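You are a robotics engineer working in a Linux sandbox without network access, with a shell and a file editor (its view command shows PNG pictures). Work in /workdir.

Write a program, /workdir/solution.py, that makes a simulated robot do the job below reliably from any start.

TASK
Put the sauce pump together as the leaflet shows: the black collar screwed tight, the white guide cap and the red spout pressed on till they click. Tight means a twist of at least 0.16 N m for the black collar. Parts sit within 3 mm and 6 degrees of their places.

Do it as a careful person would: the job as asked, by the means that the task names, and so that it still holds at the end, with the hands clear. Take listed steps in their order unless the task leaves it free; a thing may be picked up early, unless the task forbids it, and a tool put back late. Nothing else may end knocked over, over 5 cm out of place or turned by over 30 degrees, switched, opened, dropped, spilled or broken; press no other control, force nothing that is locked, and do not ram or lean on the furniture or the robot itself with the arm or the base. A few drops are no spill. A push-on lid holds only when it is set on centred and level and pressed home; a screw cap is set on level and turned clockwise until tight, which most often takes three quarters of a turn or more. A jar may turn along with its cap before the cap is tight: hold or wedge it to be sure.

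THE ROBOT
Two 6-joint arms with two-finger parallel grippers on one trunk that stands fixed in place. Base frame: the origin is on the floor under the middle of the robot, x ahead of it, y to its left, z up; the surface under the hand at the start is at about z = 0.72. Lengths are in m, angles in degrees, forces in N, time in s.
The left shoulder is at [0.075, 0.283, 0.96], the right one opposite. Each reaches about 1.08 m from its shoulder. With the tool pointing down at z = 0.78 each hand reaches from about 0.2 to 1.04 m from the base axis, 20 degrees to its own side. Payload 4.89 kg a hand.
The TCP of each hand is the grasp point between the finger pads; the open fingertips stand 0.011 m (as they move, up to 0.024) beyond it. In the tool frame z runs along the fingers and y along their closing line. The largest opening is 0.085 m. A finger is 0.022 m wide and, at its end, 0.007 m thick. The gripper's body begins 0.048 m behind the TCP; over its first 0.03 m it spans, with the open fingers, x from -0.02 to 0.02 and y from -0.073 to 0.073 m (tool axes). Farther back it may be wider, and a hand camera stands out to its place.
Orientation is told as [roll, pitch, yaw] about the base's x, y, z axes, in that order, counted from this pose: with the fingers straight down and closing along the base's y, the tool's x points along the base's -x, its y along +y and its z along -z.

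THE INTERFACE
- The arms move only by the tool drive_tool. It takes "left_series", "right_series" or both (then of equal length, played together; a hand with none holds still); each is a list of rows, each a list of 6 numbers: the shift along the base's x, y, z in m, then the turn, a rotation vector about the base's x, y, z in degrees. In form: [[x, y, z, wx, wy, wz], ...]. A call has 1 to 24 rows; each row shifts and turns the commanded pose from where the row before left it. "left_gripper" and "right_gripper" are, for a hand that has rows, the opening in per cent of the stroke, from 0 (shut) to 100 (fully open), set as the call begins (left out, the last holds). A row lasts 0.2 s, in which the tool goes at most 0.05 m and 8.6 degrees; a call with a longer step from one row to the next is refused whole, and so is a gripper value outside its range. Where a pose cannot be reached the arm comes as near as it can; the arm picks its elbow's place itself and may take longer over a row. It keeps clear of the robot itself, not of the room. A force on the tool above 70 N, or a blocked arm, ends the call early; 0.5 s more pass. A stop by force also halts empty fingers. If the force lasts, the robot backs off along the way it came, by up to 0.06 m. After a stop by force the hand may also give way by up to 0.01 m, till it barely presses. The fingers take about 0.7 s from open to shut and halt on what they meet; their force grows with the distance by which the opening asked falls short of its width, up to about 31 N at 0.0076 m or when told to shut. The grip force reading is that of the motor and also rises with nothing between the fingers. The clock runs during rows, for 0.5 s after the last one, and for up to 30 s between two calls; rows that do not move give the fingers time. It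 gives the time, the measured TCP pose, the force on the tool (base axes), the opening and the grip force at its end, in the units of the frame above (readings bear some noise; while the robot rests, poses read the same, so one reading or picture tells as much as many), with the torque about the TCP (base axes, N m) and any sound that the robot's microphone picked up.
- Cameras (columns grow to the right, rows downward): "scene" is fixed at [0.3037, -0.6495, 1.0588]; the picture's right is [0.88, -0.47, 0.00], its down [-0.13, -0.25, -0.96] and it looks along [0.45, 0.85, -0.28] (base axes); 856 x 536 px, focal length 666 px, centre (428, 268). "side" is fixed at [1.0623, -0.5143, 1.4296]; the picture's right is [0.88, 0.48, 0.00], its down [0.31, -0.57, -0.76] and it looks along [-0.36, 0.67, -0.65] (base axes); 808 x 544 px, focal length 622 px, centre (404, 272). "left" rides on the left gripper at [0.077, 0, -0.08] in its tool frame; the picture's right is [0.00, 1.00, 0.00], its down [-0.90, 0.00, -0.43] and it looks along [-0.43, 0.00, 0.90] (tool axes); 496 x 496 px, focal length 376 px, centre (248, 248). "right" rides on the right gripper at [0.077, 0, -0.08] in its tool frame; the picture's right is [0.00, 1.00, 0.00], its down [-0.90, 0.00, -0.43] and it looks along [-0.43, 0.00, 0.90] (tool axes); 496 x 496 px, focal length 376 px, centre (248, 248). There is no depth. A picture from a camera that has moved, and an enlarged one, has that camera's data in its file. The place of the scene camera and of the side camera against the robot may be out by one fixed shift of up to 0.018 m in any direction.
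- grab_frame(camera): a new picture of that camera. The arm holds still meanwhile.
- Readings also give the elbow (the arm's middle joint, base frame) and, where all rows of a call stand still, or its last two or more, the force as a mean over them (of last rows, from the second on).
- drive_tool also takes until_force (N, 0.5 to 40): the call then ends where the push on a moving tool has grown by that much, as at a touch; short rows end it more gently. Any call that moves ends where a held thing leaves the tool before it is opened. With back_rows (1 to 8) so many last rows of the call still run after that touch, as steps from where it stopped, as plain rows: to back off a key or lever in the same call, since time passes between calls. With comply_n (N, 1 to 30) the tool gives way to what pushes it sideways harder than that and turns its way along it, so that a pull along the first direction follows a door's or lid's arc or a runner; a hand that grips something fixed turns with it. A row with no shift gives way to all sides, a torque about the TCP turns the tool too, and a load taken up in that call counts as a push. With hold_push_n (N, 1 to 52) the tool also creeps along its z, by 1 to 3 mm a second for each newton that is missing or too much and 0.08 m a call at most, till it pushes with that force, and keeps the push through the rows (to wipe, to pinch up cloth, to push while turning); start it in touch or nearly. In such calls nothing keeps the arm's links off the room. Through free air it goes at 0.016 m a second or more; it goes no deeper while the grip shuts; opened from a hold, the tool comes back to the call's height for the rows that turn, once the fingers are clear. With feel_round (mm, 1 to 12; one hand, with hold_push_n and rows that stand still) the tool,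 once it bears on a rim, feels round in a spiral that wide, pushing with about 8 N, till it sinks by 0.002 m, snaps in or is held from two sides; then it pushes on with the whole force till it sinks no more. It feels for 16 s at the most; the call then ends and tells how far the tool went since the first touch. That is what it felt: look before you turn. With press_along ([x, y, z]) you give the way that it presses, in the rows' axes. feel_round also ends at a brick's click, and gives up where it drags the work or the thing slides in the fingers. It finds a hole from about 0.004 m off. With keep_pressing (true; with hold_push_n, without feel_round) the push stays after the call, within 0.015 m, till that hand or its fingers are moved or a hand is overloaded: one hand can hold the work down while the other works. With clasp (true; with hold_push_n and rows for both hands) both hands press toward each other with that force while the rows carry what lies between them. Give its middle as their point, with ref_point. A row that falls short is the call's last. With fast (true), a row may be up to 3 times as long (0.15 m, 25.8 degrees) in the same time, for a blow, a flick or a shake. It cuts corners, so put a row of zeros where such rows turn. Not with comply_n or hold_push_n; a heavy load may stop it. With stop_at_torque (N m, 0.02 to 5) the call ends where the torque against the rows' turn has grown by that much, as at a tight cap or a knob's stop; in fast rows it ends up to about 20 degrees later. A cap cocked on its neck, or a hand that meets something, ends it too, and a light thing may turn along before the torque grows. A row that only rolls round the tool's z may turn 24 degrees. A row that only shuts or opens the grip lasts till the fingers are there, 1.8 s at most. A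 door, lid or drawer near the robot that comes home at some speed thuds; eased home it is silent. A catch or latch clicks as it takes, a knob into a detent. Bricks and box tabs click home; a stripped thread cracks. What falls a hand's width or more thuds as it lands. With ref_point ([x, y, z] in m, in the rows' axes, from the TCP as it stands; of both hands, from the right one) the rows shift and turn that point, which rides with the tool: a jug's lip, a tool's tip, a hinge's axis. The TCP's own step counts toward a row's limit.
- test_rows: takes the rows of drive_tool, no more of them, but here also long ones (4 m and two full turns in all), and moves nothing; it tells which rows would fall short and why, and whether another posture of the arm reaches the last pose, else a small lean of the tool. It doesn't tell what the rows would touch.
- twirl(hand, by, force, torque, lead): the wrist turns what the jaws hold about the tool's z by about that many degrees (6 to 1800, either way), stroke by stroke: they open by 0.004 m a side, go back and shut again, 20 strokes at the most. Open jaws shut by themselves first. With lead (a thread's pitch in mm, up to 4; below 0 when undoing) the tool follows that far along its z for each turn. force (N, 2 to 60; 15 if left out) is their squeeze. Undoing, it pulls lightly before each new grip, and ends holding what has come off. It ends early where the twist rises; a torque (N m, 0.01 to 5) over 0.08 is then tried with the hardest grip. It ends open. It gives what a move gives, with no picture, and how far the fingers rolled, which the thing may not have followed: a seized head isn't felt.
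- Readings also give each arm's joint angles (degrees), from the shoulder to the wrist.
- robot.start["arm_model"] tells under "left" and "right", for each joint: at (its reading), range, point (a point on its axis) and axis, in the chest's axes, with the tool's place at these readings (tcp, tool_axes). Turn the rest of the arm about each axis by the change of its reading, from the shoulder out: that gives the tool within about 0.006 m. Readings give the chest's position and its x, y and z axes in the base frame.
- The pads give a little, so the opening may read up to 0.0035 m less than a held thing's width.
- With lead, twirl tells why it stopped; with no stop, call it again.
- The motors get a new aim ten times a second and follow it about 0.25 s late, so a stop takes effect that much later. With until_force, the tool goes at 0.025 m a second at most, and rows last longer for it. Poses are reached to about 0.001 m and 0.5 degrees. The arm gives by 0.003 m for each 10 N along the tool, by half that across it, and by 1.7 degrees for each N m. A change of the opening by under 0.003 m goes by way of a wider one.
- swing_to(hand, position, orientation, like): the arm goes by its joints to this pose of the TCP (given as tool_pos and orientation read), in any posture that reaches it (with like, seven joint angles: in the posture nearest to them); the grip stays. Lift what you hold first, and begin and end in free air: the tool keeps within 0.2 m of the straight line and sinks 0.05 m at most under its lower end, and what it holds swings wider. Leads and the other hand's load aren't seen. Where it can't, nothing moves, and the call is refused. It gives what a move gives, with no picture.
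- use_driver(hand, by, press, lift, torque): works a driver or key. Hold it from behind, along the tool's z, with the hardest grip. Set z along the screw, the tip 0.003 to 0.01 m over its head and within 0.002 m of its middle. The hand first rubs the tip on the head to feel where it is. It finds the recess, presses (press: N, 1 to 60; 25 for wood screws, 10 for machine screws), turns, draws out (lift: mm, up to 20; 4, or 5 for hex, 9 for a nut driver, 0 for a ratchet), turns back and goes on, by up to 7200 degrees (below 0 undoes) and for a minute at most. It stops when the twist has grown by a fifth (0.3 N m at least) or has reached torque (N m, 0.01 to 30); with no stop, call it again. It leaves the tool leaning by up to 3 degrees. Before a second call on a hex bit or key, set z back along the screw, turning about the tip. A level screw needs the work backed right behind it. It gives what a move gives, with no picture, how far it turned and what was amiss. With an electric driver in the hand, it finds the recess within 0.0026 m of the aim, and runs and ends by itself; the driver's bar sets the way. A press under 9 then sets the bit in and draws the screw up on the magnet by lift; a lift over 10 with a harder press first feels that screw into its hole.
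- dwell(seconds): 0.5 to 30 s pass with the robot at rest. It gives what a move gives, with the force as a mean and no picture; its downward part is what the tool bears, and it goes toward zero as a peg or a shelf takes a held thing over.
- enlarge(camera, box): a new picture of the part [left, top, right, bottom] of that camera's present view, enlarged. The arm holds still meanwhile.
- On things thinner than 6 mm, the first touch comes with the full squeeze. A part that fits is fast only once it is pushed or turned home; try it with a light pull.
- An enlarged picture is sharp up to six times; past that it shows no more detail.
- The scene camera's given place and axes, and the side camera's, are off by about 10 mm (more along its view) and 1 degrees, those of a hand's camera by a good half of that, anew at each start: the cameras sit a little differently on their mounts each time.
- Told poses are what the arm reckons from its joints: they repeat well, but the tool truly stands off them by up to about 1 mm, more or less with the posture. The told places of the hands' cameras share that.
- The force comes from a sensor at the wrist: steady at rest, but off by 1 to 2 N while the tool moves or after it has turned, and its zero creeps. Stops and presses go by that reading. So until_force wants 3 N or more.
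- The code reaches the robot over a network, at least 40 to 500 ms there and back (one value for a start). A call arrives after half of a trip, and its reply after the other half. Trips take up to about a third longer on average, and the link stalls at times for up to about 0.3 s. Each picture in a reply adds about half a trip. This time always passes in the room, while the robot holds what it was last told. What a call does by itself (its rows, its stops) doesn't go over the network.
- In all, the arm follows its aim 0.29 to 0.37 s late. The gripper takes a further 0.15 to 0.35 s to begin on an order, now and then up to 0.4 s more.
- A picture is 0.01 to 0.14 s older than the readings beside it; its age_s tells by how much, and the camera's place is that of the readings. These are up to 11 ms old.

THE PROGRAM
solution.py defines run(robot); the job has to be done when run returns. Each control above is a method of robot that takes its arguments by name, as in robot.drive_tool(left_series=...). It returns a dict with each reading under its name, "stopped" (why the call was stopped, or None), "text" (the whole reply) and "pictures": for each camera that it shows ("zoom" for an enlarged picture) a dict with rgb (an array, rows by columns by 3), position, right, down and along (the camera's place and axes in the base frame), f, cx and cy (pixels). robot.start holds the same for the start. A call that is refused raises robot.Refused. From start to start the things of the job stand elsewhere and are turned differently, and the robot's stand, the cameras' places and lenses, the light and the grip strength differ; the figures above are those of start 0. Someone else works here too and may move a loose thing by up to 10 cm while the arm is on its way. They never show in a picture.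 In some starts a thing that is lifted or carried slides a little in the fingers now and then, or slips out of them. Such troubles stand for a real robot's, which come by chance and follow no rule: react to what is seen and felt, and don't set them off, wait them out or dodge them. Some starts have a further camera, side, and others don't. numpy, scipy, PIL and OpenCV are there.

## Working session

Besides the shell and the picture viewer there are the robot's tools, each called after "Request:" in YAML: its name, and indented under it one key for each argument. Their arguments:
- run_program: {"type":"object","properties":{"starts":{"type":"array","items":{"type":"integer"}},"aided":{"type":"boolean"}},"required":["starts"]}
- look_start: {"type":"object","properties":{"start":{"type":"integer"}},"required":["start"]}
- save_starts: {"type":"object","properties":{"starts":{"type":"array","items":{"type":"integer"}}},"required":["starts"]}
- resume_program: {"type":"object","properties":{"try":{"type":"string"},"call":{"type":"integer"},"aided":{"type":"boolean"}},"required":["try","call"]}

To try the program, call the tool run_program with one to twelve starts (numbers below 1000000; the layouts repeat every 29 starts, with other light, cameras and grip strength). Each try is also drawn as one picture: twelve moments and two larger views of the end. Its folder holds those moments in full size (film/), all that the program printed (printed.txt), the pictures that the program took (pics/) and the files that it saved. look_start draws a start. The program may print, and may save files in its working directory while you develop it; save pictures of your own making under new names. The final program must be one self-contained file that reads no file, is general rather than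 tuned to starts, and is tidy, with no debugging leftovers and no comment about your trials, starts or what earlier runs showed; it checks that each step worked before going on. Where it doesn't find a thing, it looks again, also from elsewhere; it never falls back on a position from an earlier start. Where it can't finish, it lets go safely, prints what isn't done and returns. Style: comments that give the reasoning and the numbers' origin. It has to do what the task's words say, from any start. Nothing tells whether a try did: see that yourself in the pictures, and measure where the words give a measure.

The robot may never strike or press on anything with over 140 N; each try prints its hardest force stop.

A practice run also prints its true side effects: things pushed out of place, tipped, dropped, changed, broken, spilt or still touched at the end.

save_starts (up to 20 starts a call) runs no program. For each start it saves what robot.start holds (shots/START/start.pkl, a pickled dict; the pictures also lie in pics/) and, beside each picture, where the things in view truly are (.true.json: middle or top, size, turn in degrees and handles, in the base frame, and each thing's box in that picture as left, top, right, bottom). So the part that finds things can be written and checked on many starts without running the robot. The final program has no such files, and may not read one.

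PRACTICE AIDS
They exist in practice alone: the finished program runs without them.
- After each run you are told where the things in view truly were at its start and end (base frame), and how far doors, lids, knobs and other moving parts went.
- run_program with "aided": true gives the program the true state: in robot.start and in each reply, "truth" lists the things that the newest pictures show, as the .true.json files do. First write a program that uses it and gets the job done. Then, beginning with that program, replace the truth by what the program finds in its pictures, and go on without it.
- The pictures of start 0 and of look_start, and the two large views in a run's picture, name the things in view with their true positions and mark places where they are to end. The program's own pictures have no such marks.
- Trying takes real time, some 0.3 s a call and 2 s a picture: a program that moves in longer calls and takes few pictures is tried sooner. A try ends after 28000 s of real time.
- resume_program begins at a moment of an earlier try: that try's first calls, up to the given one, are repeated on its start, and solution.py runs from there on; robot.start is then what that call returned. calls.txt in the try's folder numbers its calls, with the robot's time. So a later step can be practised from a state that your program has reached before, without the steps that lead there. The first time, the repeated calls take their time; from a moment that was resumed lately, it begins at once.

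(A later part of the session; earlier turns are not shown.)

Request:
run_program:
  starts: [30,31,33,43,3,5,11,16]
  aided: true

```text
start 30: the program ran to its end; ended at 714 s after 290 calls; force stops 0; side effects: none; picture: runs/020_start30/film.png
truly, at the start (base frame, m): sauce pot middle [0.794, 0.052, 0.772], turned -129.0 degrees; square pot lid middle [0.859, 0.356, 0.742], turned 140.0 degrees; pump barrel middle [0.996, 0.114, 0.783], turned -145.0 degrees; drip cup middle [0.991, 0.252, 0.743], turned 140.0 degrees; valve ball middle [0.472, 0.027, 0.736], turned -32.0 degrees; return spring middle [0.493, -0.018, 0.77], turned 38.0 degrees; blue piston middle [0.721, -0.122, 0.769], turned -152.0 degrees; yellow portion ring middle [0.647, 0.019, 0.727], turned -25.0 degrees; black collar middle [0.355, -0.05, 0.734], turned 80.0 degrees; white guide cap middle [0.559, -0.074, 0.734], turned 1.0 degrees; red spout middle [0.59, 0.133, 0.733], turned -131.0 degrees; pump parts board middle [0.541, -0.095, 0.734], turned -135.0 degrees
truly, at the end (base frame, m): sauce pot middle [0.794, 0.052, 0.772], turned -129.0 degrees; square pot lid middle [0.825, 0.026, 0.831], turned 142.0 degrees; pump barrel middle [0.825, 0.027, 0.807], turned 145.0 degrees; drip cup middle [0.739, 0.096, 0.745], turned 106.0 degrees; valve ball middle [0.825, 0.027, 0.758], turned -79.0 degrees; return spring middle [0.825, 0.026, 0.794], turned -3.0 degrees; blue piston middle [0.825, 0.026, 0.878], turned -131.0 degrees; yellow portion ring middle [0.825, 0.027, 0.882], turned -69.0 degrees; black collar middle [0.825, 0.026, 0.844], turned 107.0 degrees; white guide cap middle [0.825, 0.027, 0.869], turned 62.0 degrees; red spout middle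 [0.787, 0.057, 0.921], turned -129.0 degrees
#290 t714 The pump is put together.

start 31: the program ran to its end; ended at 1235 s after 440 calls; force stops 0; side effects: none; picture: runs/020_start31/film.png
truly, at the start (base frame, m): sauce pot middle [0.711, 0.135, 0.772], turned -140.0 degrees; square pot lid middle [0.864, 0.45, 0.741], turned -133.0 degrees; pump barrel middle [1.074, 0.36, 0.783], turned 27.0 degrees; drip cup middle [0.863, 0.16, 0.739], turned -137.0 degrees; valve ball middle [0.872, 0.119, 0.728], turned -142.0 degrees; return spring middle [0.621, -0.218, 0.731], turned 41.0 degrees; blue piston middle [0.506, 0.021, 0.769], turned 168.0 degrees; yellow portion ring middle [0.534, -0.141, 0.735], turned 6.0 degrees; black collar middle [0.369, -0.067, 0.729], turned -65.0 degrees; white guide cap middle [0.619, 0.264, 0.726], turned -112.0 degrees; red spout middle [0.852, 0.019, 0.733], turned 123.0 degrees; pump parts board middle [0.541, -0.025, 0.734], turned -135.0 degrees; pot lid board middle [0.88, 0.315, 0.736], turned -135.0 degrees
truly, at the end (base frame, m): sauce pot middle [0.711, 0.135, 0.772], turned -141.0 degrees; square pot lid middle [0.737, 0.104, 0.831], turned -140.0 degrees; pump barrel middle [0.737, 0.104, 0.807], turned 85.0 degrees; drip cup middle [0.863, 0.16, 0.739], turned -137.0 degrees; valve ball middle [0.737, 0.104, 0.758], turned -154.0 degrees; return spring middle [0.737, 0.103, 0.794], turned 125.0 degrees; blue piston middle [0.737, 0.104, 0.878], turned -146.0 degrees; yellow portion ring middle [0.737, 0.104, 0.882], turned 51.0 degrees; black collar middle [0.737, 0.104, 0.844], turned -67.0 degrees; white guide cap middle [0.737, 0.104, 0.869], turned -122.0 degrees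; red spout middle [0.852, 0.019, 0.733], turned 123.0 degrees
#120 t399 ball: the ball is not where it was expected
#274 t764 cup: the fingers met something on their way to the cup
#307 t857 cup: the fingers met something on their way to the cup
#340 t949 cup: the fingers met something on their way to the cup
#373 t1042 cup: the fingers met something on their way to the cup
#406 t1135 cup: the fingers met something on their way to the cup
#439 t1230 cup: the fingers met something on their way to the cup
#440 t1235 Not fitted: cup, spout

start 33: the program ran to its end; ended at 1310 s after 510 calls; force stops 0; side effects: none; picture: runs/020_start33/film.png
truly, at the start (base frame, m): sauce pot middle [0.842, 0.111, 0.772], turned -133.0 degrees; square pot lid middle [0.953, 0.354, 0.742], turned -27.0 degrees; pump barrel middle [0.751, 0.244, 0.783], turned -25.0 degrees; drip cup middle [1.008, 0.027, 0.735], turned -168.0 degrees; valve ball middle [0.479, 0.04, 0.728], turned 98.0 degrees; return spring middle [0.685, 0.168, 0.762], turned -103.0 degrees; blue piston middle [0.921, -0.041, 0.761], turned 132.0 degrees; yellow portion ring middle [0.739, -0.037, 0.735], turned -130.0 degrees; black collar middle [0.637, -0.056, 0.737], turned -54.0 degrees; white guide cap middle [0.734, -0.202, 0.732], turned 42.0 degrees; red spout middle [0.551, -0.163, 0.739], turned -81.0 degrees; pump parts board middle [0.647, -0.06, 0.734], turned -135.0 degrees
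truly, at the end (base frame, m): sauce pot middle [0.799, 0.069, 0.772], turned -144.0 degrees; square pot lid middle [0.823, 0.036, 0.831], turned -53.0 degrees; pump barrel middle [0.823, 0.036, 0.807], turned -68.0 degrees; drip cup middle [0.758, 0.125, 0.745], turned 109.0 degrees; valve ball middle [0.823, 0.036, 0.758], turned -171.0 degrees; return spring middle [0.824, 0.036, 0.794], turned -105.0 degrees; blue piston middle [0.824, 0.036, 0.878], turned 127.0 degrees; yellow portion ring middle [0.824, 0.035, 0.882], turned -140.0 degrees; black collar middle [0.823, 0.036, 0.844], turned -75.0 degrees; white guide cap middle [0.823, 0.036, 0.869], turned 83.0 degrees; red spout middle [0.795, 0.075, 0.921], turned -144.0 degrees
truly, parts that move: smoker lid turns from 0 (shut) to 102 (open) degrees: -0 at the start, -0 to -0 on the way, -0 at the end
#36 t103 looking round: the pot is not where it was expected
#95 t243 barrel: the barrel slipped out of the fingers
#178 t528 spring: the spring is not where it was expected
#224 t639 spring: the spring does not sit right
#257 t732 spring: the spring is not where it was expected
#357 t980 cup: the cup is not where it was expected
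#438 t1144 cup: the cup does not go on
#510 t1310 The pump is put together.

start 43: the program ran to its end; ended at 1141 s after 488 calls; force stops 0; side effects: none; picture: runs/020_start43/film.png
truly, at the start (base frame, m): sauce pot middle [0.787, 0.083, 0.772], turned 67.0 degrees; square pot lid middle [0.891, 0.445, 0.742], turned -44.0 degrees; pump barrel middle [0.618, 0.155, 0.783], turned 166.0 degrees; drip cup middle [0.968, 0.293, 0.743], turned -134.0 degrees; valve ball middle [0.41, 0.054, 0.736], turned -77.0 degrees; return spring middle [0.439, -0.153, 0.731], turned 137.0 degrees; blue piston middle [0.741, -0.003, 0.733], turned -65.0 degrees; yellow portion ring middle [0.554, -0.189, 0.735], turned -134.0 degrees; black collar middle [0.38, -0.032, 0.735], turned -42.0 degrees; white guide cap middle [0.734, -0.084, 0.726], turned 57.0 degrees; red spout middle [0.529, 0.023, 0.741], turned 95.0 degrees; pump parts board middle [0.541, -0.025, 0.734], turned -135.0 degrees; leaflet middle [0.972, -0.116, 0.853], turned -137.0 degrees; pot lid board middle [0.925, 0.331, 0.736], turned -129.0 degrees
truly, at the end (base frame, m): sauce pot middle [0.787, 0.083, 0.772], turned 67.0 degrees; square pot lid middle [0.75, 0.098, 0.831], turned -113.0 degrees; pump barrel middle [0.75, 0.098, 0.807], turned -167.0 degrees; drip cup middle [0.968, 0.293, 0.743], turned -134.0 degrees; valve ball middle [0.75, 0.098, 0.758], turned -83.0 degrees; return spring middle [0.751, 0.098, 0.794], turned 108.0 degrees; blue piston middle [0.585, 0.138, 0.729], turned 65.0 degrees; yellow portion ring middle [0.554, -0.191, 0.735], turned -133.0 degrees; black collar middle [0.75, 0.098, 0.844], turned 34.0 degrees; white guide cap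 middle [0.734, -0.084, 0.726], turned 57.0 degrees; red spout middle [0.526, 0.02, 0.741], turned 96.0 degrees
#218 t558 piston: the piston cannot be held the right way
#307 t744 piston: the piston cannot be held the right way
#355 t839 piston: the piston is not where it was expected
#399 t939 piston: the piston is not where it was expected
#443 t1037 piston: the piston is not where it was expected
#487 t1136 piston: the piston is not where it was expected
#488 t1141 Not fitted: piston, cap, ring, cup, spout

start 3: the program ran to its end; ended at 726 s after 280 calls; force stops 0; side effects: none; picture: runs/020_start3/film.png
truly, at the start (base frame, m): sauce pot middle [0.832, 0.231, 0.772], turned -85.0 degrees; square pot lid middle [0.775, 0.406, 0.742], turned -93.0 degrees; pump barrel middle [0.872, 0.58, 0.783], turned 71.0 degrees; drip cup middle [0.927, 0.44, 0.743], turned 76.0 degrees; valve ball middle [0.746, 0.104, 0.728], turned -142.0 degrees; return spring middle [0.868, -0.107, 0.77], turned -75.0 degrees; blue piston middle [0.619, 0.023, 0.761], turned 0.0 degrees; yellow portion ring middle [0.675, 0.231, 0.727], turned 109.0 degrees; black collar middle [0.97, -0.058, 0.734], turned 28.0 degrees; white guide cap middle [0.825, -0.205, 0.726], turned 40.0 degrees; red spout middle [0.712, -0.203, 0.733], turned 73.0 degrees; pot lid board middle [0.804, 0.437, 0.736], turned -87.0 degrees; pump parts board middle [0.8, -0.035, 0.734], turned -90.0 degrees
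truly, at the end (base frame, m): sauce pot middle [0.832, 0.231, 0.772], turned -85.0 degrees; square pot lid middle [0.872, 0.235, 0.831], turned -84.0 degrees; pump barrel middle [0.873, 0.235, 0.807], turned 27.0 degrees; drip cup middle [0.763, 0.225, 0.745], turned 26.0 degrees; valve ball middle [0.873, 0.235, 0.758], turned -136.0 degrees; return spring middle [0.873, 0.235, 0.794], turned -16.0 degrees; blue piston middle [0.873, 0.235, 0.878], turned 61.0 degrees; yellow portion ring middle [0.873, 0.235, 0.882], turned 160.0 degrees; black collar middle [0.872, 0.235, 0.844], turned 26.0 degrees; white guide cap middle [0.873, 0.235, 0.869], turned 110.0 degrees; red spout middle [0.824, 0.23, 0.921], turned -84.0 degrees
truly, parts that move: take-away box right side turns from 90 (shut) to 0 (open) degrees: 0 at the start, 0 to 0 on the way, 0 at the end; take-away box right back ear turns from 90 (shut) to 0 (open) degrees: 0 at the start, 0 to 0 on the way, 0 at the end; take-away box right lid wing turns from 90 (shut) to 0 (open) degrees: 0 at the start, 0 to 0 on the way, 0 at the end
#280 t726 The pump is put together.

start 5: the program ran to its end; ended at 632 s after 262 calls; force stops 0; side effects: none; picture: runs/020_start5/film.png
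truly, at the start (base frame, m): sauce pot middle [0.8, 0.073, 0.772], turned -47.0 degrees; square pot lid middle [0.896, 0.404, 0.742], turned 164.0 degrees; pump barrel middle [1.025, 0.187, 0.783], turned -139.0 degrees; drip cup middle [0.778, 0.31, 0.743], turned -86.0 degrees; valve ball middle [0.55, -0.017, 0.736], turned -18.0 degrees; return spring middle [0.678, 0.117, 0.762], turned 88.0 degrees; blue piston middle [0.572, -0.156, 0.769], turned -21.0 degrees; yellow portion ring middle [0.73, 0.176, 0.727], turned 58.0 degrees; black collar middle [0.471, -0.179, 0.729], turned -84.0 degrees; white guide cap middle [0.538, 0.073, 0.734], turned -116.0 degrees; red spout middle [0.703, -0.136, 0.733], turned -18.0 degrees; pump parts board middle [0.541, -0.025, 0.734], turned -135.0 degrees; leaflet middle [0.989, -0.09, 0.853], turned -135.0 degrees
truly, at the end (base frame, m): sauce pot middle [0.8, 0.073, 0.772], turned -47.0 degrees; square pot lid middle [0.829, 0.101, 0.831], turned 134.0 degrees; pump barrel middle [0.83, 0.101, 0.807], turned -155.0 degrees; drip cup middle [0.75, 0.025, 0.745], turned -107.0 degrees; valve ball middle [0.83, 0.101, 0.758], turned -142.0 degrees; return spring middle [0.83, 0.101, 0.794], turned 112.0 degrees; blue piston middle [0.83, 0.101, 0.878], turned -18.0 degrees; yellow portion ring middle [0.83, 0.101, 0.882], turned 87.0 degrees; black collar middle [0.829, 0.101, 0.844], turned -58.0 degrees; white guide cap middle [0.83, 0.101, 0.869], turned -164.0 degrees; red spout middle [0.794, 0.067, 0.921], turned -46.0 degrees
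#262 t632 The pump is put together.

start 11: the program ran to its end; ended at 751 s after 305 calls; force stops 0; side effects: none; picture: runs/020_start11/film.png
truly, at the start (base frame, m): sauce pot middle [0.858, 0.182, 0.772], turned -98.0 degrees; square pot lid middle [0.664, 0.482, 0.742], turned -69.0 degrees; pump barrel middle [0.72, 0.311, 0.791], turned 115.0 degrees; drip cup middle [0.793, 0.454, 0.743], turned -105.0 degrees; valve ball middle [0.664, 0.144, 0.728], turned -114.0 degrees; return spring middle [0.889, -0.186, 0.77], turned -114.0 degrees; blue piston middle [0.794, -0.082, 0.769], turned -138.0 degrees; yellow portion ring middle [0.948, -0.136, 0.727], turned -108.0 degrees; black collar middle [0.726, -0.028, 0.737], turned -96.0 degrees; white guide cap middle [0.797, -0.241, 0.726], turned 140.0 degrees; red spout middle [0.659, -0.26, 0.733], turned -94.0 degrees; pump parts board middle [0.75, -0.085, 0.734], turned -90.0 degrees; pot lid board middle [0.75, 0.395, 0.736], turned -90.0 degrees
truly, at the end (base frame, m): sauce pot middle [0.858, 0.182, 0.772], turned -98.0 degrees; square pot lid middle [0.898, 0.176, 0.831], turned -97.0 degrees; pump barrel middle [0.898, 0.176, 0.807], turned 73.0 degrees; drip cup middle [0.789, 0.191, 0.745], turned -107.0 degrees; valve ball middle [0.898, 0.176, 0.758], turned 163.0 degrees; return spring middle [0.897, 0.177, 0.794], turned -89.0 degrees; blue piston middle [0.898, 0.177, 0.878], turned -105.0 degrees; yellow portion ring middle [0.898, 0.176, 0.882], turned -76.0 degrees; black collar middle [0.898, 0.176, 0.844], turned -40.0 degrees; white guide cap middle [0.898, 0.176, 0.869], turned -138.0 degrees; red spout middle [0.849, 0.183, 0.921], turned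 -98.0 degrees
#305 t751 The pump is put together.

start 16: the program ran to its end; ended at 484 s after 193 calls; force stops 0; side effects: none; picture: runs/020_start16/film.png
truly, at the start (base frame, m): sauce pot middle [0.821, 0.054, 0.772], turned 47.0 degrees; square pot lid middle [0.959, 0.308, 0.742], turned 100.0 degrees; pump barrel middle [0.671, 0.276, 0.783], turned -80.0 degrees; drip cup middle [0.994, 0.135, 0.741], turned -114.0 degrees; valve ball middle [0.709, -0.023, 0.728], turned 5.0 degrees; return spring middle [0.801, -0.087, 0.762], turned -32.0 degrees; blue piston middle [0.569, -0.18, 0.769], turned -94.0 degrees; yellow portion ring middle [0.464, 0.083, 0.727], turned 44.0 degrees; black collar middle [0.464, -0.163, 0.729], turned 111.0 degrees; white guide cap middle [0.576, -0.031, 0.734], turned 143.0 degrees; red spout middle [0.623, 0.174, 0.733], turned -180.0 degrees; pump parts board middle [0.576, -0.06, 0.734], turned -135.0 degrees
truly, at the end (base frame, m): sauce pot middle [0.821, 0.054, 0.772], turned 47.0 degrees; square pot lid middle [0.96, 0.33, 0.742], turned 100.0 degrees; pump barrel middle [0.671, 0.276, 0.783], turned -80.0 degrees; drip cup middle [0.994, 0.135, 0.741], turned -114.0 degrees; valve ball middle [0.709, -0.023, 0.728], turned 5.0 degrees; return spring middle [0.801, -0.087, 0.762], turned -32.0 degrees; blue piston middle [0.569, -0.18, 0.769], turned -94.0 degrees; yellow portion ring middle [0.464, 0.083, 0.727], turned 44.0 degrees; black collar middle [0.464, -0.163, 0.729], turned 111.0 degrees; white guide cap middle [0.576, -0.031, 0.734], turned 143.0 degrees; red spout middle [0.623, 0.174, 0.733], turned -180.0 degrees
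#38 t104 lid: the lid slipped out of the fingers
#68 t178 lid: the lid is not where it was expected
#99 t251 lid: the lid is not where it was expected
#130 t330 lid: the lid is not where it was expected
#161 t404 lid: the lid is not where it was expected
#192 t477 lid: the lid is not where it was expected
#193 t483 Not fitted: lid, barrel, collar, ball, spring, piston, cap, ring, cup, spout
```

```bash
cd /workdir; ls runs/020_start16 | head -50; cut -c1-250 runs/020_start16/log.txt | sed -n 1,60p
```

```text
calls.txt
f001.pkl
f001_lid.jpg
f002.pkl
f002_lid.jpg
f003.pkl
f003_lid.jpg
f004.pkl
f004_lid.jpg
f005.pkl
f005_lid.jpg
f006.pkl
f006_lid.jpg
f007.pkl
f007_lid.jpg
f008.pkl
f008_lid.jpg
f009.pkl
f009_lid.jpg
f010.pkl
f010_lid.jpg
f011.pkl
f011_lid.jpg
f012.pkl
f012_lid.jpg
f013.pkl
f013_lid.jpg
film
film.png
log.txt
pics
printed.txt
solution.py
state_lid122.pkl
state_lid153.pkl
state_lid184.pkl
state_lid25.pkl
state_lid60.pkl
state_lid91.pkl
#4 t0 CAL [0.96, 0.95]
#5 t7     drive r 10  [0.4205, -0.4202, 1.1001] F [0.2, -0.2, 0.0] T [0.04, 0.01, -0.01] o 0.0853 
#6 t9     drive l 7 {'left_gripper': 100.0} [0.5201, 0.3601, 1.1198] F [1.2, 0.4, 0.9] T [-0.05, 0.13, 0.01] o 0.0853 
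#8 t11     drive l 9 {'left_gripper': 100.0} [0.6598, 0.1596, 1.0997] F [0.3, -0.2, -0.3] T [0.02, 0.04, 0.01] o 0.0853 
#10 t14     drive l 10 {'left_gripper': 100.0} [0.8002, 0.4207, 1.1002] F [0.0, -0.2, 0.1] T [0.01, -0.01, 0.01] o 0.0853 
#12 t19     drive l 19 {'left_gripper': 100.0} [0.9402, 0.4607, 1.0798] F [-1.1, -4.3, -2.9] T [0.48, -0.36, 0.38] o 0.0853 
#14 t24     drive l 24 {'left_gripper': 100.0} [0.9422, 0.2871, 1.0798] F [0.9, 0.8, 0.7] T [-0.07, 0.17, -0.05] o 0.0853 
#15 t29     drive l 19 {'left_gripper': 100.0} [0.9203, 0.1606, 1.0798] F [1.8, 4.3, 4.1] T [-0.36, 0.53, -0.4] o 0.0853 
#17 t34     drive l 22  [0.4203, 0.42, 1.0997] F [0.4, -0.4, -0.1] T [0.07, 0.05, 0.02] o 0.0853 
#18 t38     drive r 14 {'right_gripper': 100.0} [0.3994, -0.0003, 1.1203] F [0.7, 0.0, 0.1] T [0.02, 0.04, -0.04] o 0.0853 
#20 t40     drive r 9 {'right_gripper': 100.0} [0.5002, -0.2204, 1.1001] F [0.3, 0.0, 0.2] T [-0.01, -0.01, 0.0] o 0.0853 
#22 t43     drive r 10 {'right_gripper': 100.0} [0.7802, -0.1804, 1.1001] F [0.0, -0.3, 0.3] T [0.03, -0.02, -0.01] o 0.0853 
#24 t48     drive r 22 {'right_gripper': 100.0} [0.7011, -0.0792, 1.1002] F [3.2, 1.2, -3.1] T [-0.06, 0.24, -0.02] o 0.0853 
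#25 t48 SURVEY 26s {'parts board': [0, 0, 0], 'lid board': [0, 0, 0], 'pot': [0, -1, 0], 'lid': [0, 0, -1], 'barrel': [0, 0, 0], 'collar': [0, 0, 0], 'ball': [0, 1, 0], 'spring': [0, -1, 1], 'piston': [-1, 0, 0], 'cap': [0, -1, 0], 'ring': [0, 0, 0],
#26 t82     drive r 24  [0.4471, -0.4097, 1.1089] F [0.5, 0.2, -0.1] T [0.0, 0.07, -0.01] o 0.0853 
#27 t84     drive r 3  [0.4203, -0.4199, 1.1001] F [-0.2, 0.1, -0.1] T [0.0, -0.01, 0.0] o 0.0853 
#28 t88     drive l 17 {'left_gripper': 100.0} [0.914, 0.3232, 0.8976] F [-0.8, -1.9, -1.3] T [0.23, -0.17, 0.11] o 0.0853 
#30 t92     drive l 15 {'left_gripper': 100.0} [0.9111, 0.3037, 0.8977] F [1.5, 1.8, 1.6] T [-0.22, 0.27, -0.08] o 0.0853 
#31 t92 FIT f001 inspect lid share 0.88 moved [-0.5  0.2  0.8  0.1  0.7 -0.1] at [959.1 307.8 727.7] ERR [ 0.1 -0.2  0.2] tilt 0 true 0 yaw 0.2 0.6s
#31 t92 FIT f002 inspect lid share 0.88 moved [-0.1  0.  -0.   0.   0.   0. ] at [959.  307.8 728. ] ERR [ 0.  -0.2  0.5] tilt 0 true 0 yaw 0.2 0.5s
#31 t92 PLAN lid ('left', 'cost 1.6 lean 0', 0.058, True) 0.2s
#32 t95     drive l 4 {'left_gripper': 68.2} [0.9588, 0.3073, 0.823] F [1.0, -0.2, 0.9] T [0.03, 0.14, 0.0] o 0.0585 
#33 t95 FIT f003 pick lid share 0.74 moved [-0.3 -0.1 -0.  -0.   0.   0.3] at [958.8 307.8 728. ] ERR [-0.2 -0.2  0.5] tilt 0 true 0 yaw 0.5 0.3s
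#34 t96     drive l 1  [0.9591, 0.3076, 0.8077] F [0.8, -0.5, 0.7] T [0.09, 0.12, 0.0] o 0.0585 
#35 t98     drive l 9 {'until_force': 5} [0.9592, 0.3074, 0.7629] F [0.1, 0.4, -0.1] T [-0.05, 0.0, 0.0] o 0.0585 
#36 t100     drive l 1 {'left_gripper': 40.0} [0.9591, 0.3074, 0.7629] F [-0.3, 0.2, 0.1] T [0.01, 0.05, 0.0] o 0.0405 
#37 t102     drive l 3  [0.959, 0.3074, 0.7823] F [0.4, -0.1, -2.9] T [0.01, 0.06, -0.01] o 0.0405 
#38 t104     drive l 12  [0.9033, 0.1974, 0.9107] F [0.4, 1.4, -3.3] T [-0.12, 0.02, 0.02] o 0.034 {'stopped': 'stopped in row 9 (left hand): the held thing left the tool; the commanded pose is now the measured one', 'heard': 'thud'}
#38 t104 PRINT lid: the lid slipped out of the fingers
#39 t106     drive l 1 {'left_gripper': 49.4} [0.903, 0.1962, 0.9146] F [-0.3, 0.0, -1.3] T [0.0, -0.05, 0.0] o 0.0422 
#40 t108     drive l 6  [0.9034, 0.1976, 1.0005] F [-0.6, -0.2, -1.5] T [0.01, -0.09, 0.0] o 0.0422 
#41 t111     drive l 15 {'left_gripper': 100.0} [0.4908, 0.3874, 1.1197] F [0.6, -0.1, -0.2] T [0.01, 0.1, -0.02] o 0.0853 
#43 t114     drive l 9 {'left_gripper': 100.0} [0.6309, 0.1873, 1.0997] F [-0.3, -0.2, -1.1] T [0.01, -0.05, 0.01] o 0.0853 
#45 t117     drive l 10 {'left_gripper': 100.0} [0.7705, 0.4477, 1.1] F [-0.5, -0.5, -1.5] T [0.05, -0.07, 0.0] o 0.0853 
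#47 t121     drive l 19 {'left_gripper': 100.0} [0.9109, 0.4876, 1.0793] F [-1.6, -5.2, -4.4] T [0.61, -0.54, 0.44] o 0.0853 
#49 t127     drive l 24 {'left_gripper': 100.0} [0.9132, 0.3197, 1.08] F [0.2, 0.5, -0.4] T [-0.05, 0.0, -0.02] o 0.0853 
#50 t132     drive l 19 {'left_gripper': 100.0} [0.8914, 0.1874, 1.0788] F [0.8, 4.0, 2.8] T [-0.38, 0.3, -0.36] o 0.0853 
#52 t137     drive l 22  [0.4203, 0.4196, 1.0988] F [0.0, -0.3, -1.1] T [0.04, -0.02, 0.0] o 0.0853 
#53 t140     drive r 14 {'right_gripper': 100.0} [0.3707, 0.0277, 1.1196] F [1.1, 0.0, 0.1] T [-0.01, 0.09, -0.04] o 0.0853 
#55 t143     drive r 9 {'right_gripper': 100.0} [0.4711, -0.1933, 1.1008] F [0.8, 0.2, -0.2] T [-0.03, 0.08, 0.0] o 0.0853 
#57 t146     drive r 10 {'right_gripper': 100.0} [0.7516, -0.1524, 1.0998] F [0.0, -0.2, -0.5] T [0.0, -0.03, 0.0] o 0.0853 
#59 t151     drive r 22 {'right_gripper': 100.0} [0.6699, -0.0534, 1.1] F [3.3, 1.4, -2.7] T [-0.08, 0.26, 0.0] o 0.0853 
#60 t151 SURVEY 11s {'parts board': [1, 0, 0], 'lid board': [-1, 0, 0], 'pot': [1, 0, 0], 'lid': [1, 0, 0], 'barrel': [0, 0, 0], 'collar': [0, 0, 0], 'ball': [0, 0, 0], 'spring': [1, -1, 1], 'piston': [0, 0, 1], 'cap': [0, -1, 1], 'ring': [1, 0, 0], 
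#61 t167     drive r 24  [0.4502, -0.4068, 1.1093] F [0.5, 0.3, -0.6] T [-0.03, 0.04, -0.01] o 0.0853 
#62 t168     drive r 4  [0.4195, -0.4206, 1.1001] F [0.1, 0.1, -0.1] T [-0.01, -0.03, -0.01] o 0.0853 
#63 t172     drive l 17 {'left_gripper': 100.0} [0.7926, 0.0804, 0.9105] F [-1.5, -0.3, -1.8] T [0.02, -0.23, 0.03] o 0.0853 
#64 t172 FIT f004 check lid share 0.44 moved [ 4.6  3.1 -0.7  0.5  0.4 -0.3] at [796.9  84.  815.7] ERR [-163.  -246.1   88.2] tilt 1 true 0 yaw 36.7 0.4s
#64 t172 CHECK lid False
#65 t176     drive l 8 {'left_gripper': 100.0} [0.7572, 0.1125, 0.9865] F [-2.0, -1.9, -3.6] T [0.18, -0.41, 0.13] o 0.0853 
#67 t178     drive l 8 {'left_gripper': 100.0} [0.8059, 0.0897, 0.9932] F [-3.2, -1.7, -4.4] T [0.18, -0.5, 0.05] o 0.0853 
#68 t178 FIT f005 inspect lid share 0.32 moved [ 0.  -0.4 -1.4 -0.5 -0.4  0.1] at [796.9  83.6 814.3] ERR [-163.1 -246.4   86.8] tilt 0 true 0 yaw 36.8 0.7s
#68 t178 PRINT lid: the lid is not where it was expected
#69 t180     drive l 1 {'left_gripper': 100.0} [0.806, 0.0899, 0.9933] F [-3.0, -2.4, -4.7] T [0.3, -0.46, 0.05] o 0.0853 
#70 t181     drive l 1  [0.8057, 0.09, 0.9999] F [-2.7, -2.3, -5.0] T [0.28, -0.42, 0.03] o 0.0853 
#71 t186     drive l 24 {'left_gripper': 100.0} [0.5278, 0.3185, 1.121] F [0.5, -0.1, -0.6] T [0.01, 0.09, -0.01] o 0.0853 
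#72 t188     drive l 2 {'left_gripper': 100.0} [0.523, 0.3203, 1.1198] F [0.0, 0.2, -0.2] T [-0.03, 0.0, -0.01] o 0.0853 
#74 t190     drive l 9 {'left_gripper': 100.0} [0.6631, 0.1202, 1.0999] F [0.0, -0.1, -1.8] T [0.0, -0.02, 0.01] o 0.0853 
#76 t193     drive l 10 {'left_gripper': 100.0} [0.8029, 0.3801, 1.0999] F [-0.5, -0.7, -1.5] T [0.09, -0.05, 0.0] o 0.0853 
#78 t198     drive l 19 {'left_gripper': 100.0} [0.9431, 0.4197, 1.0808] F [-2.3, -4.8, -4.6] T [0.51, -0.63, 0.42] o 0.0853 
#80 t203     drive l 24 {'left_gripper': 100.0} [0.9452, 0.2469, 1.0823] F [-0.4, 0.9, 0.5] T [-0.09, -0.03, -0.05] o 0.0853 
```

```bash
cd /workdir; f(){ cut -c1-${4:-230} runs/020_start$1/log.txt | awk -v a=$2 -v b=$3 '{n=substr($1,2)+0} n>=a && n<=b'; }; f 31 105 121 | grep -v "     drive"; echo; f 31 262 276; echo; grep -A3 "FIT.*pick cup" runs/020_start31/log.txt | cut -c1-250 | tail -5
```

```text
#106 t315     twirl l 0 {'hand': 'left', 'by': 310, 'force': 25, 'torque': 0.2, 'lead': 3} [0.7367, 0.1053, 0.8593] F [-0.7, 1.1, -0.9] T [-0.14, -0.11, -0.01] o 0.0656 {'fingers rolled': 310.0, 'strokes': 3}
#108 t347     twirl l 0 {'hand': 'left', 'by': 310, 'force': 25, 'torque': 0.2, 'lead': 3} [0.7374, 0.1046, 0.8578] F [-1.1, 1.0, -0.4] T [-0.14, -0.17, 0.01] o 0.0656 {'fingers rolled': 310.0, 'strokes': 4}
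#110 t366     twirl l 0 {'hand': 'left', 'by': 310, 'force': 25, 'torque': 0.2, 'lead': 3} [0.7371, 0.104, 0.8559] F [2.3, -1.4, 0.8] T [0.19, 0.35, -0.02] o 0.0651 {'stopped': 'the twist at the wrist rose to the torque asked for'
#112 t381     twirl l 0 {'hand': 'left', 'by': 60, 'force': 25, 'torque': 0.2, 'lead': 3} [0.737, 0.1038, 0.8562] F [0.6, -0.2, 0.4] T [0.03, 0.09, 0.0] o 0.0667 {'stopped': 'the twist at the wrist rose to the torque asked for', '
#114 t383 FIT f021 check collar share 0.41 moved [-0.2 -0.1  0.1 -2.4  0.4  0. ] at [737.3 104.  835.1] ERR [0.4 0.4 0.1] tilt 2 true 0 0.4s
#114 t383 CHECK collar True
#114 t383 DONE collar
#118 t392 FIT f022 inspect ball share 0.50 moved [1.8 0.4 0.  0.  0.  0. ] at [873.1 119.3 720. ] ERR [1.1 0.3 0. ] tilt 0 true 144 0.2s
#118 t392 FIT f023 inspect ball share 0.48 moved [-0.1  0.2  0.   0.   0.   0. ] at [873.  119.5 720. ] ERR [1.  0.5 0. ] tilt 0 true 144 0.2s
#118 t392 PLAN ball ('left', 'cost 5.7 lean 15', 0.032, True) 1.7s
#120 t399 FIT f024 pick ball share 0.00 moved [0. 0. 0. 0. 0. 0.] at [873.  119.5 720. ] ERR [1.  0.5 0. ] tilt 0 true 144 0.0s
#120 t399 PRINT ball: the ball is not where it was expected

#262 t738     drive l 12 {'until_force': 6} [0.7374, 0.1045, 0.9017] F [0.2, 0.1, 0.5] T [-0.01, 0.0, 0.0] o 0.0235 {'stopped': 'the tool changed by as much as was asked'}
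#262 t738 LOWER ring True rest -0.6
#263 t740     drive l 1 {'left_gripper': 40.0} [0.7374, 0.1045, 0.9016] F [0.0, -0.3, -0.1] T [0.04, -0.01, -0.01] o 0.034 
#264 t741     drive l 4  [0.7374, 0.1043, 0.9618] F [0.3, -0.3, -1.1] T [0.04, 0.03, -0.02] o 0.034 
#265 t741 FIT f060 check ring share 0.87 moved [ 0.1 -0.2 -0.4 -0.1 -0.1 -0. ] at [737.7 103.7 874.6] ERR [ 0.7 -0.3 -0.4] tilt 0 true 0 0.4s
#265 t741 CHECK ring True
#265 t741 DONE ring
#266 t745     drive l 9 {'left_gripper': 100.0} [0.8337, 0.16, 0.8439] F [0.9, -1.0, 0.5] T [0.13, 0.13, 0.03] o 0.0853 
#268 t751     drive l 20 {'left_gripper': 100.0} [0.8452, 0.1701, 0.8464] F [-1.5, 2.2, -0.1] T [-0.27, -0.26, -0.06] o 0.0853 
#269 t751 FIT f061 inspect cup share 0.76 moved [0.1 0.7 0.4 1.1 0.5 0.2] at [865.3 162.  724.4] ERR [0.4 0.1 0.2] tilt 10 true 10 0.8s
#269 t751 PLAN cup ('left', 'cost 0.8 lean 0', 0.067, True) 0.1s
#270 t758     drive l 23 {'left_gripper': 78.8} [0.8541, 0.1502, 0.8116] F [0.9, -1.1, 0.3] T [0.13, 0.14, 0.03] o 0.0672 
#271 t758 FIT f062 pick cup share 0.77 moved [-0.  -0.1 -0.3 -0.  -0.  -0. ] at [865.3 161.9 724.1] ERR [ 0.4  0.  -0.2] tilt 10 true 10 0.3s
#272 t760     drive l 1  [0.8564, 0.152, 0.7965] F [0.8, -1.2, 0.5] T [0.16, 0.12, 0.05] o 0.0672 
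#273 t763     drive l 10 {'until_force': 5} [0.8619, 0.1569, 0.7558] F [0.0, 0.1, 1.4] T [-0.07, 0.08, -0.02] o 0.0672 {'stopped': 'the tool changed by as much as was asked'}
#274 t764     drive l 2  [0.8542, 0.1498, 0.8141] F [0.3, -0.2, -0.6] T [0.04, 0.03, -0.01] o 0.0672 
#274 t764 PRINT cup: the fingers met something on their way to the cup
#275 t766     drive l 1 {'left_gripper': 88.5} [0.8543, 0.1497, 0.8144] F [0.6, 0.1, -0.6] T [-0.01, 0.07, -0.01] o 0.0753 
#276 t769     drive l 13  [0.8541, 0.1497, 1.0001] F [0.0, -0.4, -0.5] T [0.07, -0.02, 0.0] o 0.0753 

--
#436 t1223 FIT f072 pick cup share 0.76 moved [-0.   0.  -0.1 -0.   0.   0. ] at [865.4 161.8 724.2] ERR [ 0.5 -0.  -0.1] tilt 10 true 10 0.3s
#437 t1225     drive l 1  [0.8571, 0.1531, 0.7968] F [-0.5, -0.3, -0.2] T [0.03, -0.09, 0.0] o 0.0672 
#438 t1228     drive l 10 {'until_force': 5} [0.8624, 0.1585, 0.7558] F [0.4, 0.5, 0.9] T [-0.09, 0.08, 0.0] o 0.0672 {'stopped': 'the tool changed by as much as was asked'}
#439 t1230     drive l 2  [0.8537, 0.1516, 0.8152] F [0.2, 0.0, -0.6] T [0.0, 0.03, -0.03] o 0.0672 
```

```bash
cd /workdir; f(){ cut -c1-${4:-230} runs/020_start$1/log.txt | awk -v a=$2 -v b=$3 '{n=substr($1,2)+0} n>=a && n<=b'; }; f 43 130 360 | grep -v "     drive"
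```

```text
#131 t380 FIT f027 measure_load spring share 0.72 moved [ 1.4 -0.5 -1.  -2.2 -2.   0. ] at [ 444.9 -126.6  749.3] ERR [-0.5  0.9  0. ] tilt 3 true 0 0.3s
#135 t387 SET_DOWN
#140 t400 FIT f028 inspect spring share 0.59 moved [-1.1  0.2  1.   0.3  0.3  0. ] at [ 443.  -125.7  721.9] ERR [ 0.2 -0.9  1.6] tilt 0 true 0 0.5s
#140 t400 FIT f029 inspect spring share 0.52 moved [-0.1  0.1 -0.  -0.   0.   0. ] at [ 443.  -125.8  720. ] ERR [ 0.  -0.8 -0.3] tilt 0 true 0 0.4s
#140 t400 PLAN spring ('left', 'cost 0.3 lean 0', 0.0395, True) 0.1s
#142 t403 FIT f030 pick spring share 0.62 moved [ 0.7  0.6 -0.  -0.  -0.   0. ] at [ 443.8 -125.2  720. ] ERR [ 0.8 -0.2 -0.3] tilt 0 true 0 0.3s
#148 t413 FIT f031 measure_load spring share 0.67 moved [-1.6 -2.3  1.  -0.6  0.5  0. ] at [748.5  95.  925.9] ERR [-0.1 -1.6  0.7] tilt 1 true 0 0.3s
#149 t413 FIT f032 measure_pump barrel share 0.67 moved [ 0.3 -0.1  0.  -0.   0.  -0. ] at [750.5  97.3 743.5] ERR [ 0.5 -0.7 -0.5] tilt 0 true 0 0.4s
#154 t428 FIT f033 measure_load spring share 0.67 moved [-0.1  0.6 -0.2  0.1 -0.1 -0. ] at [750.6  97.6 822.7] ERR [-0.4 -0.6  0.5] tilt 0 true 1 0.3s
#154 t428 LOWER spring True rest 0.2
#158 t433 CHECK spring True
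#158 t433 DONE spring
#163 t447 FIT f034 inspect piston share 0.60 moved [ 0.  -0.2  0.6  0.2 -0.4  0.6] at [704.6 -23.2 732.5] ERR [-0.6 -0.3 -0.1] tilt 89 true 89 0.5s
#163 t447 FIT f035 inspect piston share 0.52 moved [-0.  -0.   0.   0.  -0.   0.2] at [704.5 -23.3 732.5] ERR [-0.7 -0.2 -0.5] tilt 90 true 89 0.5s
#163 t447 PLAN piston ('right', 'cost 19.7 lean 90', 0.026000000000000002, False) 4.0s
#165 t456 FIT f036 pick piston share 0.68 moved [ 0.1  0.1  0.  -0.   0.  -0.1] at [704.7 -23.2 732.5] ERR [-0.5 -0.2 -0.5] tilt 90 true 89 0.3s
#171 t467 FIT f037 measure_load piston share 0.62 moved [-0.1  0.8 -0.8  0.  -0.1 -0.2] at [543.7 130.3 762. ] ERR [-0.4  0.3 -1. ] tilt 90 true 89 0.2s
#175 t474 SET_DOWN
#180 t487 FIT f038 inspect piston share 0.55 moved [ 1.5  0.6  2.6 -4.2  6.3 -0. ] at [545.5 130.4 733.9] ERR [ 0.2 -0.8 -0.5] tilt 98 true 98 0.5s
#180 t487 PLAN piston ('left', 'cost 27.4 lean 90', 0.026000000000000002, False) 4.6s
#182 t494 FIT f039 pick piston share 0.64 moved [ 0.  -0.1 -0.3 -0.   0.  -0. ] at [545.6 130.3 733.6] ERR [ 0.2 -0.9 -0.8] tilt 98 true 98 0.2s
#188 t503 FIT f040 measure_load piston share 0.65 moved [-0.5 -0.1 -0.2  0.1 -0.1 -0.1] at [545.7 127.  762.5] ERR [-0.8 -0.3 -0.2] tilt 90 true 90 0.3s
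#192 t510 SET_DOWN
#196 t515 FIT f041 inspect piston share 0.60 moved [ 2.7  1.   2.4 -3.1  7.1  0.1] at [548.9 128.7 734.1] ERR [ 0.  -0.8 -0.5] tilt 98 true 98 0.5s
#196 t515 PLAN piston ('left', 'cost 36.6 lean 90', 0.026000000000000002, False) 4.3s
#198 t523 FIT f042 pick piston share 0.67 moved [-0.2 -0.2 -0.2  0.   0.   0. ] at [548.7 128.5 733.9] ERR [-0.2 -1.  -0.7] tilt 98 true 98 0.2s
#204 t531 FIT f043 measure_load piston share 0.65 moved [-0.3 -0.1 -0.5  0.1 -0.4 -0. ] at [541.9 133.4 762. ] ERR [-0.4 -0.5 -0.7] tilt 90 true 90 0.2s
#208 t538 SET_DOWN
#212 t544 FIT f044 inspect piston share 0.59 moved [ 2.9  0.5  2.7 -1.9  7.5 -0.1] at [545.4 134.  734.3] ERR [-0.2 -0.1 -0.3] tilt 98 true 98 0.5s
#212 t544 PLAN piston ('left', 'cost 45.6 lean 90', 0.026000000000000002, False) 4.2s
#214 t551 FIT f045 pick piston share 0.67 moved [-0.1  0.1 -0.2 -0.   0.  -0. ] at [545.3 134.1 734.1] ERR [-0.3  0.  -0.5] tilt 98 true 98 0.2s
#218 t558 PRINT piston: the piston cannot be held the right way
#221 t564 FIT f046 measure_load piston share 0.65 moved [-0.2 -0.3 -1.   0.1 -0.5  0.1] at [543.8 148.  761.7] ERR [-0.5  0.1  0.1] tilt 90 true 90 0.2s
#225 t571 SET_DOWN
#246 t619 SURVEY 6s {'parts board': [0, 1, 0], 'lid board': [-1, 0, 0], 'pot': [0, -2, 0], 'lid': [0, 0, 0], 'barrel': [0, 0, -1], 'collar': [0, 0, 0], 'ball': [0, 0, 0], 'spring': [-1, 0, -1], 'piston': [0, -1, 2], 'cap': [0, 0, 
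#252 t639 FIT f047 inspect piston share 0.61 moved [ 0.6 -0.1 -0.7 -0.6  3.1  0.9] at [546.5 148.5 733.9] ERR [-0.1 -0.7 -0.7] tilt 98 true 98 0.5s
#252 t639 PLAN piston ('left', 'cost 18.6 lean 90', 0.026000000000000002, False) 4.1s
#254 t646 FIT f048 pick piston share 0.68 moved [ 0.  -0.  -0.2  0.   0.   0. ] at [546.6 148.5 733.7] ERR [-0.  -0.7 -0.9] tilt 98 true 98 0.2s
#260 t654 FIT f049 measure_load piston share 0.68 moved [ 0.2 -0.   0.3  0.1 -0.4 -0.3] at [539.6 140.1 762.4] ERR [-0.6 -0.2 -0.1] tilt 89 true 89 0.2s
#264 t662 SET_DOWN
#268 t667 FIT f050 inspect piston share 0.61 moved [ 2.6  1.   1.9 -1.9  7.6 -0.1] at [542.7 140.8 734.1] ERR [ 0.1 -0.3 -0.5] tilt 98 true 98 0.5s
#268 t667 PLAN piston ('left', 'cost 27.7 lean 90', 0.026000000000000002, False) 3.9s
#270 t675 FIT f051 pick piston share 0.65 moved [-0.3 -0.1 -0.1  0.   0.   0. ] at [542.4 140.8 734. ] ERR [-0.2 -0.3 -0.6] tilt 98 true 98 0.2s
#276 t683 FIT f052 measure_load piston share 0.69 moved [-0.5 -0.1 -0.6  0.1 -0.5 -0.1] at [535.2 136.2 761.3] ERR [-1.  -0.9 -0.2] tilt 89 true 89 0.2s
#280 t690 SET_DOWN
#284 t696 FIT f053 inspect piston share 0.60 moved [ 3.1  0.6  2.4 -1.9  7.5 -0.1] at [539.6 136.6 734.1] ERR [ 0.1 -0.7 -0.4] tilt 98 true 98 0.5s
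#284 t696 PLAN piston ('left', 'cost 36.6 lean 90', 0.026000000000000002, False) 4.0s
#286 t703 FIT f054 pick piston share 0.64 moved [-0.3 -0.2 -0.3 -0.   0.   0. ] at [539.4 136.4 733.8] ERR [-0.2 -0.9 -0.7] tilt 98 true 98 0.2s
#292 t711 FIT f055 measure_load piston share 0.69 moved [-0.4 -0.4 -0.6  0.2 -0.7 -0.1] at [535.6 135.9 762.2] ERR [-0.6 -0.3 -0.3] tilt 89 true 90 0.2s
#296 t718 SET_DOWN
#300 t724 FIT f056 inspect piston share 0.61 moved [ 3.   1.2  2.2 -1.9  7.7  0. ] at [539.3 137.3 733.7] ERR [-0.3  0.  -0.8] tilt 98 true 98 0.5s
#300 t724 PLAN piston ('right', 'cost 45.8 lean 90', 0.026000000000000002, False) 4.1s
#303 t737 FIT f057 pick piston share 0.56 moved [-0.1  0.5  0.2 -0.   0.  -0. ] at [539.2 137.8 733.9] ERR [-0.4  0.6 -0.6] tilt 98 true 98 0.2s
#307 t744 PRINT piston: the piston cannot be held the right way
#310 t751 FIT f058 measure_load piston share 0.64 moved [ 0.5  0.9 -1.1 -0.3  0.3 -0.1] at [545.1 149.4 761.5] ERR [ 0.7  0.8 -1. ] tilt 91 true 90 0.2s
#314 t758 SET_DOWN
#335 t801 SURVEY 6s {'parts board': [0, 1, 0], 'lid board': [-1, 0, 0], 'pot': [0, -1, 0], 'lid': [0, -1, 0], 'barrel': [0, -1, -1], 'collar': [0, -1, 0], 'ball': [0, -1, 0], 'spring': [-1, -1, -1], 'piston': [0, -2, -1], 'cap': [
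#339 t813 FIT f059 inspect piston share 0.46 moved [ 0.1  1.7  5.  -4.8  4.9 -0.5] at [545.4 148.4 734.2] ERR [-0.3 -0.5 -0.4] tilt 98 true 98 0.4s
#339 t813 PLAN piston ('left', 'cost 18.4 lean 90', 0.026000000000000002, False) 4.6s
#341 t819 FIT f060 pick piston share 0.43 moved [ 0.   0.3 -0.1  0.  -0.  -0. ] at [545.4 148.6 734. ] ERR [-0.3 -0.3 -0.6] tilt 98 true 98 0.2s
#347 t828 FIT f061 measure_load piston share 0.58 moved [ 0.6  0.1 -1.  -0.2  0.2  0.1] at [546.6 117.3 761.7] ERR [ 0.2 -0.3 -1.7] tilt 90 true 90 0.2s
#351 t834 SET_DOWN
#355 t839 FIT f062 inspect piston share 0.29 moved [ 3.8 -7.5 -7.9  3.6 -3.8  0.5] at [550.8 110.7 730.5] ERR [ -5.  -10.7   5.2] tilt 85 true 97 0.5s
#355 t839 PRINT piston: the piston is not where it was expected
```

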